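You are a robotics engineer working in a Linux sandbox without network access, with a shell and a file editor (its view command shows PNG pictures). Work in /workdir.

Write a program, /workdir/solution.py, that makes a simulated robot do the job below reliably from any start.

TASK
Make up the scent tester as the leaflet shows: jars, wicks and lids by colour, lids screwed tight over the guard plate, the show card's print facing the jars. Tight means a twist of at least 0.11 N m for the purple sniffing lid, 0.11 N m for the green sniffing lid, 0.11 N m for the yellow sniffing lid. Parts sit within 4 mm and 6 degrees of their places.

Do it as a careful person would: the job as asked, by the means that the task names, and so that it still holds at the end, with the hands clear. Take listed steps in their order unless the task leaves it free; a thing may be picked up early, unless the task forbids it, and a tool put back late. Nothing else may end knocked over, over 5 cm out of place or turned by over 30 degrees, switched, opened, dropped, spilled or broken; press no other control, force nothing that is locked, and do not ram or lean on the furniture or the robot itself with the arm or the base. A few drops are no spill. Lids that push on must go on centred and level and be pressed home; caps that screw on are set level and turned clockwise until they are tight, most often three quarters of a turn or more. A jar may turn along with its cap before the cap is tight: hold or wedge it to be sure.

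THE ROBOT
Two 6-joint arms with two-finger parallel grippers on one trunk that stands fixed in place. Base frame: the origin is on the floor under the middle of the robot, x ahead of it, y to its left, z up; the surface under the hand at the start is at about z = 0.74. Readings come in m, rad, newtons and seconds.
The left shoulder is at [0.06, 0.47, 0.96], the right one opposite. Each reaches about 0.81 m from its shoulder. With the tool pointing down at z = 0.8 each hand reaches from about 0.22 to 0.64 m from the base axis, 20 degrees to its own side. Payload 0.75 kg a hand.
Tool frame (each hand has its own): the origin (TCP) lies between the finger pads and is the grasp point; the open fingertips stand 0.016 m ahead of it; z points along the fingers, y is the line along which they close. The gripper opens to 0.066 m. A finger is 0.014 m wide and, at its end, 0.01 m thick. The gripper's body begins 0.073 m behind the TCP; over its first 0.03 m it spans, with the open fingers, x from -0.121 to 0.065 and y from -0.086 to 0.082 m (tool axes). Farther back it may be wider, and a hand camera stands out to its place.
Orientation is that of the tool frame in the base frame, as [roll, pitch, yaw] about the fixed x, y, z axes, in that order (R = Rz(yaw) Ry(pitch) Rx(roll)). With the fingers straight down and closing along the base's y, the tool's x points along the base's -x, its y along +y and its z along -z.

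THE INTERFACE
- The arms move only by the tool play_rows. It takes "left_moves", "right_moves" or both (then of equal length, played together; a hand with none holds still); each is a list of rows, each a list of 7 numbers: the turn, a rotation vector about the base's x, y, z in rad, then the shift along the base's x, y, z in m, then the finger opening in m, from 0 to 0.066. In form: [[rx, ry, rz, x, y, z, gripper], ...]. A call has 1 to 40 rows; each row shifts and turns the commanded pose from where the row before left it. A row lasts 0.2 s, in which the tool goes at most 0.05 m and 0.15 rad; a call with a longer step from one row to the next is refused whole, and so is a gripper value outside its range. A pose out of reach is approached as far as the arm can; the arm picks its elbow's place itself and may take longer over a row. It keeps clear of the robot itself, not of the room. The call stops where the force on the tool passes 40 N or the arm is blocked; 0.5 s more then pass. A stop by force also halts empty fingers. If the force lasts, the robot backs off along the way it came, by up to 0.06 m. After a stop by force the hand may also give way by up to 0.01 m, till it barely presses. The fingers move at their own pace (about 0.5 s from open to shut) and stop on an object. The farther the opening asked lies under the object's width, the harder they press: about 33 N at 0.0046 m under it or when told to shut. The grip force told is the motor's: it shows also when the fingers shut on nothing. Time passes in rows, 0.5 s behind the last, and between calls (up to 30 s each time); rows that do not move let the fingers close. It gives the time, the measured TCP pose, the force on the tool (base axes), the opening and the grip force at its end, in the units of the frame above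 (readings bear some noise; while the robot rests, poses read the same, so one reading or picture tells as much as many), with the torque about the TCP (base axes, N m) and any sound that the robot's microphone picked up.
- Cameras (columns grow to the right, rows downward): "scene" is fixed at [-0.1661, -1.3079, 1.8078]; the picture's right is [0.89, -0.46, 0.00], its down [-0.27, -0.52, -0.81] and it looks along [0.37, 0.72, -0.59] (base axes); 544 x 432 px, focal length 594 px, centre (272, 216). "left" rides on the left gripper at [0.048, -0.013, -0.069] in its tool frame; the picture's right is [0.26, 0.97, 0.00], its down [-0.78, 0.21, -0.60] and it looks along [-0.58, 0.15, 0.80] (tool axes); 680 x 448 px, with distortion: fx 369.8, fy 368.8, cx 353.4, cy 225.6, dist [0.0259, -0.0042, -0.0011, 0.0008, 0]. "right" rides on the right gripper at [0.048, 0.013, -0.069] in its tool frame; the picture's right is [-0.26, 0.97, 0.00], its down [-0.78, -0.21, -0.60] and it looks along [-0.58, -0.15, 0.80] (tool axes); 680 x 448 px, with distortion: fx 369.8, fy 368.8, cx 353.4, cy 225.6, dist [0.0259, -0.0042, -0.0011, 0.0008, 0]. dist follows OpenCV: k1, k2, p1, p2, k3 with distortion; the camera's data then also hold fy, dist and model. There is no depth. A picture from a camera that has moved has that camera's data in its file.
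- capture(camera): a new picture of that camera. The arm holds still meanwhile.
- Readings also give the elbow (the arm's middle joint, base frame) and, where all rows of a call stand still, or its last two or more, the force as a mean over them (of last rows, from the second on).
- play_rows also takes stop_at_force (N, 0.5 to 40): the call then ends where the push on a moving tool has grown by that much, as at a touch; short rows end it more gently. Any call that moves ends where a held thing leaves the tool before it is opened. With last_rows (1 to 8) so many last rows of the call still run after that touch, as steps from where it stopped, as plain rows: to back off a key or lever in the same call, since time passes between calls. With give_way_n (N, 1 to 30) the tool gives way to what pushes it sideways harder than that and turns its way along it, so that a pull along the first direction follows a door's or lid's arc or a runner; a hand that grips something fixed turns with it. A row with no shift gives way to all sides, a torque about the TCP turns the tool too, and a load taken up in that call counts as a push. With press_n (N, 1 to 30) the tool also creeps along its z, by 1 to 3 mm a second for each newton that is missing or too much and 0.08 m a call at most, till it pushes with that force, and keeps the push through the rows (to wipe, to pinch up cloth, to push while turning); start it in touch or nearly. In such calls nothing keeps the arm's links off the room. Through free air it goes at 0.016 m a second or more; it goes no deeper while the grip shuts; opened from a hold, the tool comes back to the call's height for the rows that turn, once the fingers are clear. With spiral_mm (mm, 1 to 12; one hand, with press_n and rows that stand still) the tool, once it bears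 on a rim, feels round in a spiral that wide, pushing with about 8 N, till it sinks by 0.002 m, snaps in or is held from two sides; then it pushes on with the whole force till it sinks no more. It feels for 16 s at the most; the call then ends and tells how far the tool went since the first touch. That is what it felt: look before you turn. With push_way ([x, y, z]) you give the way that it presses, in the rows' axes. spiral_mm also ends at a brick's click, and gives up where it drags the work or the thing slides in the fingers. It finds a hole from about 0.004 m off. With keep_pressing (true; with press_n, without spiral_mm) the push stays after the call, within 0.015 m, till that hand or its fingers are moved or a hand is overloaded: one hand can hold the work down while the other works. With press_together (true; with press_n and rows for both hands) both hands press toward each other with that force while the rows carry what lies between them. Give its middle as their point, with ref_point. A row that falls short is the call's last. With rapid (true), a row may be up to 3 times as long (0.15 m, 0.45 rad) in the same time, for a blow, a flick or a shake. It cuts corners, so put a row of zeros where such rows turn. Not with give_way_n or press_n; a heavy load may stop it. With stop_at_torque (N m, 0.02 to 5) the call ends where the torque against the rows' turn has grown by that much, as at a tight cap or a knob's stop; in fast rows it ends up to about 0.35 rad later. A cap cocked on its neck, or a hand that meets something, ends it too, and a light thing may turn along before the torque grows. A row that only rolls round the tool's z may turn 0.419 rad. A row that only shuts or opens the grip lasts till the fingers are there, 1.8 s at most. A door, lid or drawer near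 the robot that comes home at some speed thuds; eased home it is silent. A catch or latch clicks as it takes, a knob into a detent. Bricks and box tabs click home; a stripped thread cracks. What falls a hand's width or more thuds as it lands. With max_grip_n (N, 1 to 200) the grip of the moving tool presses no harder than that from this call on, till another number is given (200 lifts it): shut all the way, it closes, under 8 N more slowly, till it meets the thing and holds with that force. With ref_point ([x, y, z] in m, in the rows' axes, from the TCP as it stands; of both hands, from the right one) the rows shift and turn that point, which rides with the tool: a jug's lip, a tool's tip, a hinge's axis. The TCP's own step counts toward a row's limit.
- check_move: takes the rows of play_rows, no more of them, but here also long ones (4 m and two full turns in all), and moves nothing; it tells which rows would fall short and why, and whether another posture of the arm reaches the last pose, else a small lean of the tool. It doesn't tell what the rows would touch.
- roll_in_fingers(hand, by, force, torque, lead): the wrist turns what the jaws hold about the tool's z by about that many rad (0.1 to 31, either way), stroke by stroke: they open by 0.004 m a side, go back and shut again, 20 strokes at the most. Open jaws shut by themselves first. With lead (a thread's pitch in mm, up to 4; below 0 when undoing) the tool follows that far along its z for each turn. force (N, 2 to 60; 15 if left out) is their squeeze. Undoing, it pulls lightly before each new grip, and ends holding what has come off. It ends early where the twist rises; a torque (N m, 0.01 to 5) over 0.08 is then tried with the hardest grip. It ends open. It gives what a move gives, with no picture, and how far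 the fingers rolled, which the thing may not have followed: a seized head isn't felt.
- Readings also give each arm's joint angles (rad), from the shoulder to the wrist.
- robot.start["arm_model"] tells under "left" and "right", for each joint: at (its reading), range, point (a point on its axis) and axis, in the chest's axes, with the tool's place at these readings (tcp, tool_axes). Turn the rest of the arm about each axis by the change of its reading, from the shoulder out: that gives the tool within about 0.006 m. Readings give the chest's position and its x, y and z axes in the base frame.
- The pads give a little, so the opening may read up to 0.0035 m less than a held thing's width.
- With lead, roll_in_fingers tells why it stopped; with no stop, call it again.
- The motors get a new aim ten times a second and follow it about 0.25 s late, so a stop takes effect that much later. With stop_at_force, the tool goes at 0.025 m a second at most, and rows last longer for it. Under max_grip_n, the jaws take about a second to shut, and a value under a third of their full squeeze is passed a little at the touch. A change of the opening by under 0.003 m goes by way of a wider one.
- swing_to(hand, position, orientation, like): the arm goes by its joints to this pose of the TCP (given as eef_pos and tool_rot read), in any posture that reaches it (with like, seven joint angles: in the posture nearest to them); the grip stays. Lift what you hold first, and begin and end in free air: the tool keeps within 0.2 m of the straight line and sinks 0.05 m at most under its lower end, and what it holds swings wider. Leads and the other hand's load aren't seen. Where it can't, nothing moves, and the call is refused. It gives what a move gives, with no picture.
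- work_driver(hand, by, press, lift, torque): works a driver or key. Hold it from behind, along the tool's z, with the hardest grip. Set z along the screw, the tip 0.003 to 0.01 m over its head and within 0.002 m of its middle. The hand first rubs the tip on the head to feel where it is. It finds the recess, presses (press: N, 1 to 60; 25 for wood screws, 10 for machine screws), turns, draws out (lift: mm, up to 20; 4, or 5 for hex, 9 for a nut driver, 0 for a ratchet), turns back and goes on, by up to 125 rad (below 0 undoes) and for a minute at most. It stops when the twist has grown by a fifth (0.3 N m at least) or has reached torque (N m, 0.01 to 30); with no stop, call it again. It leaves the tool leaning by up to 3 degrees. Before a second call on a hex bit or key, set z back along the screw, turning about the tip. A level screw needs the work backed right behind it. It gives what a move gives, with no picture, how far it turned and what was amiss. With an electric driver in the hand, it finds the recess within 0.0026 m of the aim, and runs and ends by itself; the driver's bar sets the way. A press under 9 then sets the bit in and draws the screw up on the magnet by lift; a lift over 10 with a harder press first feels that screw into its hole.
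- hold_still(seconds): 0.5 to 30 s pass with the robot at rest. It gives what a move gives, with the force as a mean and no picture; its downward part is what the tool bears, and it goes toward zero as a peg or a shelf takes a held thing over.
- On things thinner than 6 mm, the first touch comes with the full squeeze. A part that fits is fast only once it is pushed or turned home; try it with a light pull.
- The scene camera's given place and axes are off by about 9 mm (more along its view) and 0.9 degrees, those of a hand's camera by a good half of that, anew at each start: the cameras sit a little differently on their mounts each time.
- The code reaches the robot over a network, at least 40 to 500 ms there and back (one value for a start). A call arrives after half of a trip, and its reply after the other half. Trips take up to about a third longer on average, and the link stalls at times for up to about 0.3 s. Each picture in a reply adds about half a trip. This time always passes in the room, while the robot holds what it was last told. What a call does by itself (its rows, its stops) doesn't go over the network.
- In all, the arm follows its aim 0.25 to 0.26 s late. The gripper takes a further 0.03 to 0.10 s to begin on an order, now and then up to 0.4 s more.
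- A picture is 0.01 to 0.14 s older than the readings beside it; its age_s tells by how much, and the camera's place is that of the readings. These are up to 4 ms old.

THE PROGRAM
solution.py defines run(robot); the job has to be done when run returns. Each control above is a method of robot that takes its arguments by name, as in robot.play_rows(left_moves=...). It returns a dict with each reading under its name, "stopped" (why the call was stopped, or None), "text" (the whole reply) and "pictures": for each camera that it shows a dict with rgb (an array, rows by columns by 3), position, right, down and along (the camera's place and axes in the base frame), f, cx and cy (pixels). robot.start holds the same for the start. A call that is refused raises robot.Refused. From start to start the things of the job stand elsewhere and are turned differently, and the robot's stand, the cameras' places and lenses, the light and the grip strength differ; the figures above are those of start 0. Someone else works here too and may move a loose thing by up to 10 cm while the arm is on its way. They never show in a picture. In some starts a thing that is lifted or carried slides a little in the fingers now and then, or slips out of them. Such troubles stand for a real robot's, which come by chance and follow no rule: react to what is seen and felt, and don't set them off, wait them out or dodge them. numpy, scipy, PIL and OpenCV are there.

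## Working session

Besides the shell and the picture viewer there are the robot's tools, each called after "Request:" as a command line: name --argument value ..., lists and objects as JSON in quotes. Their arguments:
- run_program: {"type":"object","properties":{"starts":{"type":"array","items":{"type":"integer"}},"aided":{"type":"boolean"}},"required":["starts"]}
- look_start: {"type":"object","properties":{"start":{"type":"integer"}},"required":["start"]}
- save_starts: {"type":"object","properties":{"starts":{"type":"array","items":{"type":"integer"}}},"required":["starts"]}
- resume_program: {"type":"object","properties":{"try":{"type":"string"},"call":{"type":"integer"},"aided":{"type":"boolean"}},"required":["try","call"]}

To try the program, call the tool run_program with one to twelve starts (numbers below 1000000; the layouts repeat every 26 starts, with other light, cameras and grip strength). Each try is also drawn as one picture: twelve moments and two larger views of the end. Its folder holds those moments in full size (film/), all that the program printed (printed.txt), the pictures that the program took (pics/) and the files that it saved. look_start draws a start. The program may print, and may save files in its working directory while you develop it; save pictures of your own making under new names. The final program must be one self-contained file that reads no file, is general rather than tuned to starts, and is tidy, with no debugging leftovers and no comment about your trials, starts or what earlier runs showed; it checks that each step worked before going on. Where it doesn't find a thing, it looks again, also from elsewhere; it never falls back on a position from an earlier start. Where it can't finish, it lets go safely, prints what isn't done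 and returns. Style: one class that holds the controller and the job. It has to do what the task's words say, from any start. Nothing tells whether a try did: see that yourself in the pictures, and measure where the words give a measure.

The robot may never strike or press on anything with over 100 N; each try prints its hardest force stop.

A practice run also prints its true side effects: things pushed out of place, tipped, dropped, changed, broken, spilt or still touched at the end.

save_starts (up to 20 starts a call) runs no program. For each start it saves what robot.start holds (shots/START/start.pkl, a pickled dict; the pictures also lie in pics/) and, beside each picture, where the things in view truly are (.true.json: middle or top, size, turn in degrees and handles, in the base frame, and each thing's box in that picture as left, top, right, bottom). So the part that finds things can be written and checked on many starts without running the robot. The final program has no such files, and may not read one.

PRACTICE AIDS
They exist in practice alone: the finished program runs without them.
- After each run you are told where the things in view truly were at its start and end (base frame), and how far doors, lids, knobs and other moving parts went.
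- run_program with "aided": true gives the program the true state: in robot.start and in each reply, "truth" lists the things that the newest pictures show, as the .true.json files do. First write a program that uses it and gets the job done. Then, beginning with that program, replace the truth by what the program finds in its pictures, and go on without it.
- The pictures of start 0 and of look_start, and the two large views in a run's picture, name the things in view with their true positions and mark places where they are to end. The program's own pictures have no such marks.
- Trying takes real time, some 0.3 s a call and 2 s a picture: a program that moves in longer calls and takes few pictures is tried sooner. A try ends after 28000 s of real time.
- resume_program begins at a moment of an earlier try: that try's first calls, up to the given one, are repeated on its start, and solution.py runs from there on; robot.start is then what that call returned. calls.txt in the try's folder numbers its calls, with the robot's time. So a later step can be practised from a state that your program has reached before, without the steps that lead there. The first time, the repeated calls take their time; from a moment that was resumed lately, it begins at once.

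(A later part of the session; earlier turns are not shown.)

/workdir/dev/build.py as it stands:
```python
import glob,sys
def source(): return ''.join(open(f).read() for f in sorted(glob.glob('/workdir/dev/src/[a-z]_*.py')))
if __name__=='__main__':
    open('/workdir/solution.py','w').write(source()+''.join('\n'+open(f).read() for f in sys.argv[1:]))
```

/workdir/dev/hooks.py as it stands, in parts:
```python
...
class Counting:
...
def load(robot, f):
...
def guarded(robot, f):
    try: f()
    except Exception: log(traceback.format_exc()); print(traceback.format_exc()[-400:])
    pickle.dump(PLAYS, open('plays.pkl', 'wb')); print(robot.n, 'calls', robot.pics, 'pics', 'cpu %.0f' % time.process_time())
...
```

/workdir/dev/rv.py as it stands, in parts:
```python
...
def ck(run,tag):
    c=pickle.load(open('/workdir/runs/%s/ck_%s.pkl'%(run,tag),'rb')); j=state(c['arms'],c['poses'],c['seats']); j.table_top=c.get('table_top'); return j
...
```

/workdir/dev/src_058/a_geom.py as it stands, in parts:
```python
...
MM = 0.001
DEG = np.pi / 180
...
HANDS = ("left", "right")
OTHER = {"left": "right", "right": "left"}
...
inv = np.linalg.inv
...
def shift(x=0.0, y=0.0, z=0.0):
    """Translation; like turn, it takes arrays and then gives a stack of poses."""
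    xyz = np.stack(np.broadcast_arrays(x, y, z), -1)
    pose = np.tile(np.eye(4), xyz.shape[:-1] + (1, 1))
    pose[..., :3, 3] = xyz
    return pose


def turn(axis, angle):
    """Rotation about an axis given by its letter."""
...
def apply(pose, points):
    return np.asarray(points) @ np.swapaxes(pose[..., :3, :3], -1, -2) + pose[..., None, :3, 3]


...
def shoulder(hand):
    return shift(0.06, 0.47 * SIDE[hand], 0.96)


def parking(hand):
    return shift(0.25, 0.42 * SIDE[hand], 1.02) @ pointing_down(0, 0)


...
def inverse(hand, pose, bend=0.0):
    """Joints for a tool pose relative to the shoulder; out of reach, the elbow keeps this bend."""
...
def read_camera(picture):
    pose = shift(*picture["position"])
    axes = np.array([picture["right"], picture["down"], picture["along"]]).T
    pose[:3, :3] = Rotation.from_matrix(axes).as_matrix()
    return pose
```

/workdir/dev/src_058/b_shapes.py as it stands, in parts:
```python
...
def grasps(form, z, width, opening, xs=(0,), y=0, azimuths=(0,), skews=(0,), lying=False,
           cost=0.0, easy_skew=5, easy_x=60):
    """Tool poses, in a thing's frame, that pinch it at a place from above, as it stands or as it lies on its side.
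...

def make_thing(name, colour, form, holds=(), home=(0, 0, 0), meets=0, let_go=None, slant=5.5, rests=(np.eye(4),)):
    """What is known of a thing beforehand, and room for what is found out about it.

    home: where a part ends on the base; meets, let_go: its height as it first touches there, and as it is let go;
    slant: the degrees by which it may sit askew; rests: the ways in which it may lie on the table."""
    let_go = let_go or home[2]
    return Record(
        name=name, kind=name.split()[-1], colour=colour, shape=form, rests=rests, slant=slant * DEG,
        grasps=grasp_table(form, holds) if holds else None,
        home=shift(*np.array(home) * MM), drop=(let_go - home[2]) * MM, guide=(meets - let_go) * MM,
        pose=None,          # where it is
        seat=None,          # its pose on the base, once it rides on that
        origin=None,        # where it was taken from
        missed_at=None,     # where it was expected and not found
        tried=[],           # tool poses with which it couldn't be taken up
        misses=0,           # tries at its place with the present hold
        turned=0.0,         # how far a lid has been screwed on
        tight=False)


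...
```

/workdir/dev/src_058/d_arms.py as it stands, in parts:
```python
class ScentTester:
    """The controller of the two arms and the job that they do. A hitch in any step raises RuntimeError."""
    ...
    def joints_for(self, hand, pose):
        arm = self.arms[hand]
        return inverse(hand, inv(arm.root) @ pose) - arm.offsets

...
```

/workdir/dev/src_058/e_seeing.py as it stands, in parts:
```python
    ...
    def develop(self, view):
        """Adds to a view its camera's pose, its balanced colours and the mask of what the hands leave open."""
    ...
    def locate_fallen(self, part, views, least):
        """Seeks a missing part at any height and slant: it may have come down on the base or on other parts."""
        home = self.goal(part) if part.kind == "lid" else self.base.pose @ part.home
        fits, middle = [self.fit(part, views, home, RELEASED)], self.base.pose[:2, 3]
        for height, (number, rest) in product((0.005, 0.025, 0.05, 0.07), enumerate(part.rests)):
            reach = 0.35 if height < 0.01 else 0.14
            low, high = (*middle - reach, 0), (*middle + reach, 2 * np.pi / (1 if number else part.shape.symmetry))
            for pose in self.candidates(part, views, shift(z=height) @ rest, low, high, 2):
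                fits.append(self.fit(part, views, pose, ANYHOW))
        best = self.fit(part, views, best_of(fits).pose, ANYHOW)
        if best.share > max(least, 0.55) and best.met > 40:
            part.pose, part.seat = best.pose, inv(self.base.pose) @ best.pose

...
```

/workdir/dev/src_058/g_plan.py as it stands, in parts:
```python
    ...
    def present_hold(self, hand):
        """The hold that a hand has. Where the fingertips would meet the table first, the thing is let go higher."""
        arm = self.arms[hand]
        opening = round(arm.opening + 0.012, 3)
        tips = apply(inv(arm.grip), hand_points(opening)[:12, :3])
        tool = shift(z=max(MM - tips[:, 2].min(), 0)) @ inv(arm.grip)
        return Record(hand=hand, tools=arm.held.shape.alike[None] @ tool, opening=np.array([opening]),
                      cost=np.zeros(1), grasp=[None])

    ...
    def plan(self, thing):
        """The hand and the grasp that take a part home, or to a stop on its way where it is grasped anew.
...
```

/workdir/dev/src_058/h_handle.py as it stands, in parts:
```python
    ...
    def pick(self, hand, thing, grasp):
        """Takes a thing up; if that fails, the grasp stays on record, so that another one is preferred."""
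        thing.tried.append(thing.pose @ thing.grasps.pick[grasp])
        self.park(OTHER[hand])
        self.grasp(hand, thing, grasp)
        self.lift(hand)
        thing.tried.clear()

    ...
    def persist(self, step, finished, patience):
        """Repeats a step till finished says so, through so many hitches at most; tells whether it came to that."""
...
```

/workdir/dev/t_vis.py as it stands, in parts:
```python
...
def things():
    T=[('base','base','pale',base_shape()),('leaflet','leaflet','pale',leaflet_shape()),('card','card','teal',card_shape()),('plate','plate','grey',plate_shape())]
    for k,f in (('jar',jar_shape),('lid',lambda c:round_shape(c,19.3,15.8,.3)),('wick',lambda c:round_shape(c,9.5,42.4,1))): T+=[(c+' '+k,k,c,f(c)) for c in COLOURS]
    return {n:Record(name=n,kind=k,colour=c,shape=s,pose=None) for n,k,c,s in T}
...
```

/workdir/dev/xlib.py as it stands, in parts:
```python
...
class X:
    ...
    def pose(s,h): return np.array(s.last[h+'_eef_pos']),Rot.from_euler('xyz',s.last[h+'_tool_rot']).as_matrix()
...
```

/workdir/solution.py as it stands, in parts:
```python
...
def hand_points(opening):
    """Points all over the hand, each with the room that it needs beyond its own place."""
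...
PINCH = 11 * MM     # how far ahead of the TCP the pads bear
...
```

View /tmp/o.png

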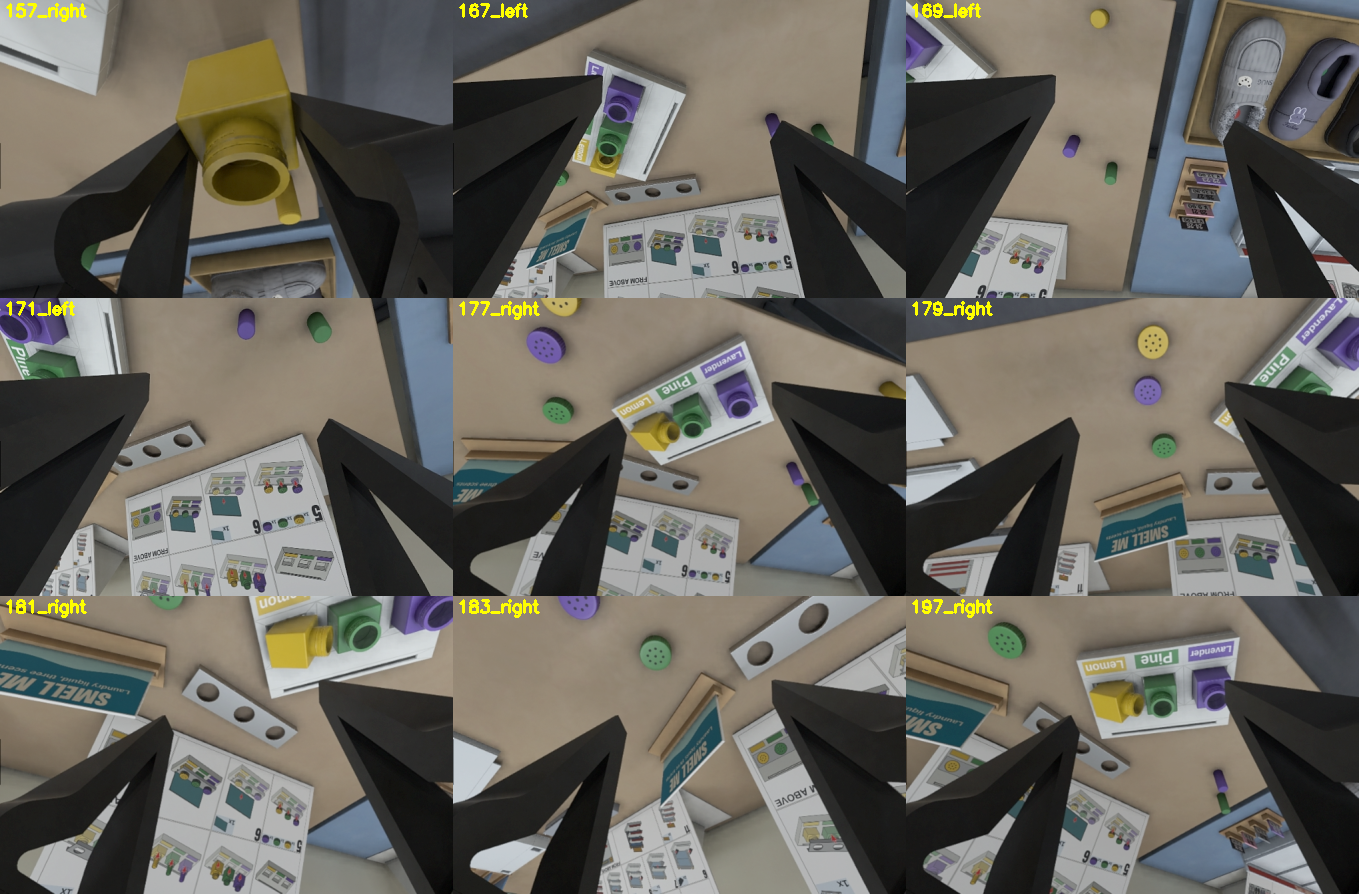

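```bash
cd /workdir/dev; sed -n '/def calibrate_arm/,$p' src/f_calib.py; python3 - <<'E'
p='src/e_seeing.py'; s=open(p).read()
old='''        for height, (number, rest) in product((0.005, 0.025, 0.05, 0.07), enumerate(part.rests)):
'''
new='''        rests = [*part.rests, *(slanted(part.shape, angle * DEG) for angle in (30, 60) if len(part.rests) > 1)]
        for height, (number, rest) in product((0.005, 0.025, 0.05, 0.07), enumerate(rests)):
'''
assert old in s; open(p,'w').write(s.replace(old,new))
p='src/b_shapes.py'; s=open(p).read()
old='''def make_thing(name'''
new='''def slanted(form, angle):
    """How a thing leans at an angle, on the edge of its foot."""
    corners = apply(turn("y", angle), form.corners)
    return shift(-corners[:, 0].mean(), 0, -corners[:, 2].min()) @ turn("y", angle)


def make_thing(name'''
assert old in s; open(p,'w').write(s.replace(old,new,1))
E
cat > x7.py <<'E'
def run(robot):
    robot = Counting(robot)
    def f():
        r = robot.capture(camera='left'); p = dict(r['pictures']); r = robot.capture(camera='right'); p.update(r['pictures'])
        robot.start = {**r, 'pictures': p}; s = ScentTester(robot)
        for c in ('purple', 'green'): s.things[c + ' jar'].seat = s.things[c + ' jar'].home
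        s.things['yellow jar'].missed_at = np.array([0.47, -0.13])
        s.persist(s.calibrate, lambda: s.calibrated, 3)
        t = s.things['yellow jar']
        print(s.persist(partial(s.advance, t), partial(s.is_done, t), 5))
    guarded(robot, f)
E
python3 build.py hooks.py x7.py
```

```text
    def calibrate_arm(self, hand, attempt, sightings):
        """Adds an arm's sightings of the base, from well above everything; tells whether they all agree."""
        arm, overviews = self.arms[hand], list(self.survey_poses(hand, attempt))
        whites, visited, count, sizes = [], [arm.joints], 0, np.zeros(1)
        while count < 8 and len(visited) < 16 and sizes.max() < 25:
            if self.base.pose is not None:
                tools = self.viewpoints(hand, self.base.pose[:3, 3] + 0.02 * UP, (0.2, 0.25, 0.3))
                tools = tools[(tools[:, 2, 3] > 0.895) & (tools[:, 0, 3] < 0.5)]
                changes = self.joints_for(hand, tools)[:, None] - visited
                novelty = norm(changes * (2, 1.5, 1, 1, 1, 0.7), axis=2).min(1)
                self.travel(hand, tools[novelty.argmax() if count else novelty.argsort()[len(tools) // 4]])
            elif overviews:
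                self.travel(hand, overviews.pop(0))
            else:
                break
            visited.append(arm.joints)
            sighting = self.see_base(hand, whites)
            if sighting:
                sightings.append(sighting)
                sizes, count = self.solve_calibration(sightings), count + 1
        return count >= 6 and (sizes > 8).sum() <= 2 and sizes.max() < 25

    def calibrate(self):
        """Finds out where the tools and cameras of both arms truly are; each attempt looks from other places."""
        attempt, sightings, self.base.pose = self.calibrations % 3, [], None
        self.calibrations += 1
        for hand in HANDS:
            self.anchor(hand)
        for hand in HANDS[::-1 if attempt == 1 else 1]:
            self.park(OTHER[hand])
            if not self.calibrate_arm(hand, attempt, sightings):
                raise RuntimeError(f"the {hand} arm got no sound sightings of the base")
        self.calibrated = True
```

Request:
resume_program --try "060_start700023" --call 136

```text
start 700023: the program ran to its end; ended at 316 s after 2 calls; force stops 0; side effects: none; picture: runs/061_start700023/film.png
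truly, at the start (base frame, m): tester base middle [0.444, -0.094, 0.754], turned -43.0 degrees; purple scent jar middle [0.655, 0.038, 0.77], turned 160.0 degrees; purple scent wick middle [0.514, 0.126, 0.762], turned 74.0 degrees; green scent jar middle [0.432, 0.089, 0.77], turned -169.0 degrees; green scent wick middle [0.559, 0.191, 0.762], turned 178.0 degrees; yellow scent jar middle [0.589, 0.071, 0.77], turned -98.0 degrees; yellow scent wick middle [0.331, 0.159, 0.762], turned -91.0 degrees; guard plate middle [0.612, -0.127, 0.747], turned -97.0 degrees; teal show card middle [0.626, -0.344, 0.801], turned -75.0 degrees; purple sniffing lid middle [0.415, -0.297, 0.748], turned -76.0 degrees; green sniffing lid middle [0.512, -0.286, 0.748], turned -94.0 degrees; yellow sniffing lid middle [0.352, -0.28, 0.748], turned 108.0 degrees; small left-foot grey bear slipper middle [0.387, 0.361, 0.773], turned -88.0 degrees; grey size ticket middle [0.577, 0.355, 0.767], turned -90.0 degrees; small right-foot purple rabbit slipper middle [0.387, 0.458, 0.768], turned 85.0 degrees; pink size ticket middle [0.613, 0.355, 0.767], turned -90.0 degrees
truly, at the end (base frame, m): tester base middle [0.444, -0.094, 0.754], turned -43.0 degrees; purple scent jar middle [0.389, -0.056, 0.782], turned 137.0 degrees; purple scent wick middle [0.514, 0.126, 0.762], turned 74.0 degrees; green scent jar middle [0.437, -0.101, 0.782], turned 136.0 degrees; green scent wick middle [0.559, 0.191, 0.762], turned 178.0 degrees; yellow scent jar middle [0.486, -0.141, 0.794], turned -118.0 degrees; yellow scent wick middle [0.331, 0.159, 0.762], turned -91.0 degrees; guard plate middle [0.612, -0.127, 0.747], turned -97.0 degrees; teal show card middle [0.626, -0.344, 0.801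], turned -75.0 degrees; purple sniffing lid middle [0.415, -0.297, 0.748], turned -76.0 degrees; green sniffing lid middle [0.512, -0.286, 0.748], turned -94.0 degrees; yellow sniffing lid middle [0.352, -0.28, 0.748], turned 108.0 degrees; small right-foot purple rabbit slipper middle [0.387, 0.458, 0.768], turned 85.0 degrees; small left-foot grey bear slipper middle [0.387, 0.361, 0.773], turned -88.0 degrees; purple size ticket middle [0.541, 0.355, 0.767], turned -90.0 degrees; grey size ticket middle [0.577, 0.355, 0.767], turned -90.0 degrees
e "solution.py", line 2072, in f
    robot.start = {**r, 'pictures': p}; s = ScentTester(robot)
                                            ~~~~~~~~~~~^^^^^^^
  File "solution.py", line 644, in __init__
    tool = read_tool(robot.start, hand)
  File "solution.py", line 193, in read_tool
    pose = shift(*reply[hand + "_eef_pos"])
                  ~~~~~^^^^^^^^^^^^^^^^^^^
KeyError: 'left_eef_pos'

2 calls 2 pics cpu 2
```

```bash
cd /workdir/dev; sed -i "s/robot.start = {\*\*r, 'pictures': p}/robot.start = {**robot.start, 'pictures': p}/" x7.py; python3 build.py hooks.py x7.py
```

```text
(no output)
```

Request:
resume_program --try "060_start700023" --call 136

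```text
start 700023: the program ran to its end; ended at 721 s after 106 calls; force stops 0; side effects: none; picture: runs/062_start700023/film.png
truly, at the start (base frame, m): tester base middle [0.444, -0.094, 0.754], turned -43.0 degrees; purple scent jar middle [0.655, 0.038, 0.77], turned 160.0 degrees; purple scent wick middle [0.514, 0.126, 0.762], turned 74.0 degrees; green scent jar middle [0.432, 0.089, 0.77], turned -169.0 degrees; green scent wick middle [0.559, 0.191, 0.762], turned 178.0 degrees; yellow scent jar middle [0.589, 0.071, 0.77], turned -98.0 degrees; yellow scent wick middle [0.331, 0.159, 0.762], turned -91.0 degrees; guard plate middle [0.612, -0.127, 0.747], turned -97.0 degrees; teal show card middle [0.626, -0.344, 0.801], turned -75.0 degrees; purple sniffing lid middle [0.415, -0.297, 0.748], turned -76.0 degrees; green sniffing lid middle [0.512, -0.286, 0.748], turned -94.0 degrees; yellow sniffing lid middle [0.352, -0.28, 0.748], turned 108.0 degrees; small left-foot grey bear slipper middle [0.387, 0.361, 0.773], turned -88.0 degrees; grey size ticket middle [0.577, 0.355, 0.767], turned -90.0 degrees; small right-foot purple rabbit slipper middle [0.387, 0.458, 0.768], turned 85.0 degrees; pink size ticket middle [0.613, 0.355, 0.767], turned -90.0 degrees
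truly, at the end (base frame, m): tester base middle [0.444, -0.094, 0.754], turned -43.0 degrees; purple scent jar middle [0.389, -0.056, 0.782], turned 137.0 degrees; purple scent wick middle [0.514, 0.126, 0.762], turned 74.0 degrees; green scent jar middle [0.437, -0.101, 0.782], turned 136.0 degrees; green scent wick middle [0.559, 0.191, 0.762], turned 178.0 degrees; yellow scent jar middle [0.485, -0.146, 0.782], turned -43.0 degrees; yellow scent wick middle [0.331, 0.159, 0.762], turned -91.0 degrees; guard plate middle [0.612, -0.127, 0.747], turned -97.0 degrees; teal show card middle [0.626, -0.344, 0.801], turned -75.0 degrees; purple sniffing lid middle [0.415, -0.297, 0.748], turned -76.0 degrees; green sniffing lid middle [0.512, -0.286, 0.748], turned -94.0 degrees; yellow sniffing lid middle [0.352, -0.28, 0.748], turned 108.0 degrees; card holder middle [0.628, -0.343, 0.752], turned -75.0 degrees; small right-foot purple rabbit slipper middle [0.387, 0.458, 0.768], turned 85.0 degrees; small left-foot grey bear slipper middle [0.387, 0.361, 0.773], turned -88.0 degrees; tester leaflet middle [0.802, -0.098, 0.873], turned -92.0 degrees
True
106 calls 44 pics cpu 176
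```

```bash
cd /workdir/dev; cp final_058.py /workdir/solution.py; grep -v -E "travel|see_base|settle" ../runs/062_start700023/log.txt | cut -c1-190 | tail -60
```

```text
   3 p2    318.2 anchor left True [  0.00   0.00   0.00   0.00   0.00   0.00]
   4 p2    319.3 anchor right True [  0.45   0.42  -0.61  -0.06   0.22  -1.55]
  32 p16   446.6 solve_calibration [  1.49   0.98   2.70   2.34   1.67   1.26   1.40   1.59]
  61 p30   599.1 solve_calibration [  1.49   0.99   2.71   2.34   1.67   1.26   1.40   1.58   1.06   2.42   3.06   1.50   1.24   1.77   1.62   1.77]
  61 p30   599.1 calibrate CK purple jar done True cpu 145
  79 p38   643.9 locate card 0.9196850393700787 [632.75 -335.93 745.87] -73 up 1.0
  79 p38   643.9 locate yellow jar 0.0 
  79 p38   643.9 locate_fallen yellow jar r[-30.6   4.3 106.5] t[  72.6  -14.8   27.3] share 0.91 met 316 n51
  79 p38   643.9 locate purple lid 0.8802395209580839 [419.15 -293.10 739.97] 24 up 1.0
  79 p38   643.9 locate green lid 0.8565217391304348 [516.58 -280.03 739.92] -40 up 1.0
  79 p38   643.9 locate yellow lid 0.8673469387755102 [355.93 -277.01 739.97] 28 up 1.0
  79 p38   643.9 locate purple wick 0.75 [512.38 131.32 739.95] 2 up 1.0
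  79 p38   643.9 locate green wick 0.8761061946902655 [556.16 198.14 739.93] -15 up 1.0
  79 p38   643.9 locate yellow wick 0.7605633802816901 [328.21 161.89 739.96] 19 up 1.0
  79 p38   643.9 locate plate 0.9622015915119363 [613.58 -118.95 739.18] 84 up 1.0
  79 p38   643.9 advance CK yellow jar done False cpu 174
  79 p38   643.9 plan ======== yellow jar right cost 2.6 direct tilt 15 w 40 sq True
  81 p39   675.3 sight yellow jar share 0.98 met 108 n1 r[ -0.6  -0.4   0.0] t[   0.3   -1.2    0.7] seat r[-18.0 -20.4  -2.7] t[   7.6   -5.5   16.3]
  82 p39   678.0 slide r[ -0.3   0.2   0.1] t[   0.3   -0.3   -0.7] Fz 2
  83 p40   678.0 sight yellow jar share 0.91 met 103 n1 r[ -0.0   0.1  -0.2] t[  -0.1   -0.2    0.5] seat r[-18.2 -20.2  -2.7] t[   7.6   -5.6   16.8]
  84 p40   680.4 slide r[ -0.3   0.3  -0.1] t[   1.3   -0.5   -1.6] Fz 3
  86 p40   683.4 fingers 0.0 -> 39.1 32.8N
  87 p40   685.3 slide r[ -0.4   0.1  -0.4] t[  -1.7   -1.7   -2.6] Fz -4
  88 p41   685.3 measure_held yellow jar share 0.94 met 103 n1 r[ -0.1   0.4  -0.2] t[   0.6   -0.3    1.2]
  88 p41   685.3 advance CK yellow jar done False cpu 175
  88 p41   685.3 plan ======== yellow jar right cost 0.6 direct held
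  90 p42   691.7 sight base share 0.86 met 68 n1 r[  0.1   0.1  -0.7] t[   1.6    0.1   -0.6]
  90 p42   691.7 measure_held yellow jar share 0.85 met 94 n2 r[ -0.1   0.5   0.8] t[   1.5    0.1    5.4]
  94 p43   697.0 sight base share 0.78 met 39 n1 r[ -0.2  -0.0   0.7] t[  -1.0    0.3    1.0]
  94 p43   697.0 measure_held yellow jar share 0.93 met 100 n2 r[ -0.1  -0.6   0.3] t[   0.3    0.1   -0.3]
  98 p43   704.1 slide r[ -0.0   0.2   0.1] t[  -0.4    0.3   -2.7] Fz 4
  99 p43   709.3 sink yellow jar to -6 True n=1 (0.6 -0.3 -3.3) (-0.4 -0.5 -7.9)
 100 p43   710.8 slide r[  0.1  -0.1  -0.1] t[   0.9    0.2   -1.2] Fz 2
 100 p43   710.8 sink yellow jar to -10 True n=0 (-1.0 -0.2 -8.8)
 101 p43   712.5 slide r[ -0.2   0.2   0.0] t[  -0.0    0.0   -2.3] Fz 6
 101 p43   712.5 sink yellow jar to -18 True n=0 (0.2 0.2 -16.0)
 101 p43   712.5 lower yellow jar True 0.3
 103 p43   716.1 fingers 54.8 -> 55.0 0.1N
 105 p43   720.5 fingers 66.0 -> 65.7 0.0N
 106 p44   720.5 sight base share 0.98 met 144 n1 r[  0.1  -0.1  -0.1] t[  -1.5   -1.0    1.0]
 106 p44   720.5 advance CK yellow jar done True cpu 176
```

```bash
cd /workdir/dev; cat > t_sl.py <<'E'
from rv import *
import json
R='/workdir/runs/060_start700023/pics/'
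def views(j,ids):
    out=[]
    for i in ids:
        f=glob.glob(R+'%03d_*.png'%i)[0]; h=f.split('_')[-1][:-4]; d=json.load(open(f[:-4]+'.json')); a=j.arms[h]
        tool=read_camera(d)@inv(a.given_mount); a.joints=inverse(h,inv(shoulder(h))@tool)
        o=OTHER[h]; j.arms[o].joints=j.joints_for(o,parking(o))
        w=Record(hand=h,raw=cv2.imread(f)[...,::-1].copy(),joints=a.joints,distortion=d['dist'],focal=np.array([d['f'],d['fy']]),centre=np.array([d['cx'],d['cy']])-.5); j.develop(w); out.append(w)
    return out
for ids in ([167,169,171,173,177,179,181,183],[187,189,191,193,197,199,201,203],[207,209,211,213,216,219,221,223]):
    j=ck('062_start700023','0079'); t=j.things['yellow jar']; t.pose=t.seat=None; V=views(j,ids); t0=time.time()
    fit0=j.fit; last=[]
    j.fit=lambda *a,**k:(last.append(fit0(*a,**k)),last[-1])[1]
    j.locate_fallen(t,V,0); print('%.0fs'%(time.time()-t0),'share %.2f met %d'%(last[-1].share,last[-1].met),'middle',apply(last[-1].pose,[(0,0,.0304)])[0]/MM,'tilt %.0f'%(np.arccos(last[-1].pose[2,2])/DEG),t.pose is not None)
    if t.pose is not None:
        for h in HANDS: j.arms[h].joints=j.joints_for(h,parking(h))
        t.tried=[]; p=j.plan(t); print('  plan',p.cost,p.hand,p.stop is None,'tool z',(t.pose@t.grasps.pick[p.grasp])[:3,2],'w',t.grasps.width[p.grasp],'sq',t.grasps.square[p.grasp])
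print('true middle 478 -139 784; calibrated base',j.base.pose[:3,3]/MM,'true 444 -94')
E
python3 t_sl.py
```

```text
15s share 0.82 met 241 middle [478.65 -132.00 785.42] tilt 58 True
  plan 2.7880837346996974 right True tool z [  0.36  -0.31  -0.88] w 0.04 sq True
12s share 0.70 met 188 middle [478.17 -131.33 784.83] tilt 57 True
  plan 2.864377530155532 right True tool z [  0.34  -0.31  -0.89] w 0.04 sq True
10s share 0.84 met 228 middle [478.32 -132.62 785.36] tilt 58 True
  plan 2.7776598630416456 right True tool z [  0.35  -0.31  -0.88] w 0.04 sq True
true middle 478 -139 784; calibrated base [444.85 -89.07 739.72] true 444 -94
```

```bash
cd /workdir/dev; python3 - <<'E'
p='src/g_plan.py'; s=open(p).read()
old='''        tips = apply(inv(arm.grip), hand_points(opening)[:12, :3])
'''
new='''        points = hand_points(opening)[:, :3]
        tips = apply(inv(arm.grip), points[points[:, 2] > PINCH])
'''
assert old in s; open(p,'w').write(s.replace(old,new))
E
python3 build.py; cp /workdir/solution.py final_063.py; cp -r src src_063; diff final_058.py final_063.py; awk 'length>120' /workdir/solution.py | wc -l; python3 -c "
from rv import *
p=hand_points(0.02); assert (p[p[:,2]>PINCH]==p[:12]).all()
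j=ck('056_start600026','0258'); t=j.things['plate']; t.misses=0; print(j.plan(t).cost)"
```

```text
458a459,464
> def slanted(form, angle):
>     """How a thing leans at an angle, on the edge of its foot."""
>     corners = apply(turn("y", angle), form.corners)
>     return shift(-corners[:, 0].mean(), 0, -corners[:, 2].min()) @ turn("y", angle)
> 
> 
1025c1031,1032
<         for height, (number, rest) in product((0.005, 0.025, 0.05, 0.07), enumerate(part.rests)):
---
>         rests = [*part.rests, *(slanted(part.shape, angle * DEG) for angle in (30, 60) if len(part.rests) > 1)]
>         for height, (number, rest) in product((0.005, 0.025, 0.05, 0.07), enumerate(rests)):
1335c1342,1343
<         tips = apply(inv(arm.grip), hand_points(opening)[:12, :3])
---
>         points = hand_points(opening)[:, :3]
>         tips = apply(inv(arm.grip), points[points[:, 2] > PINCH])
0
3.018247126630758
```

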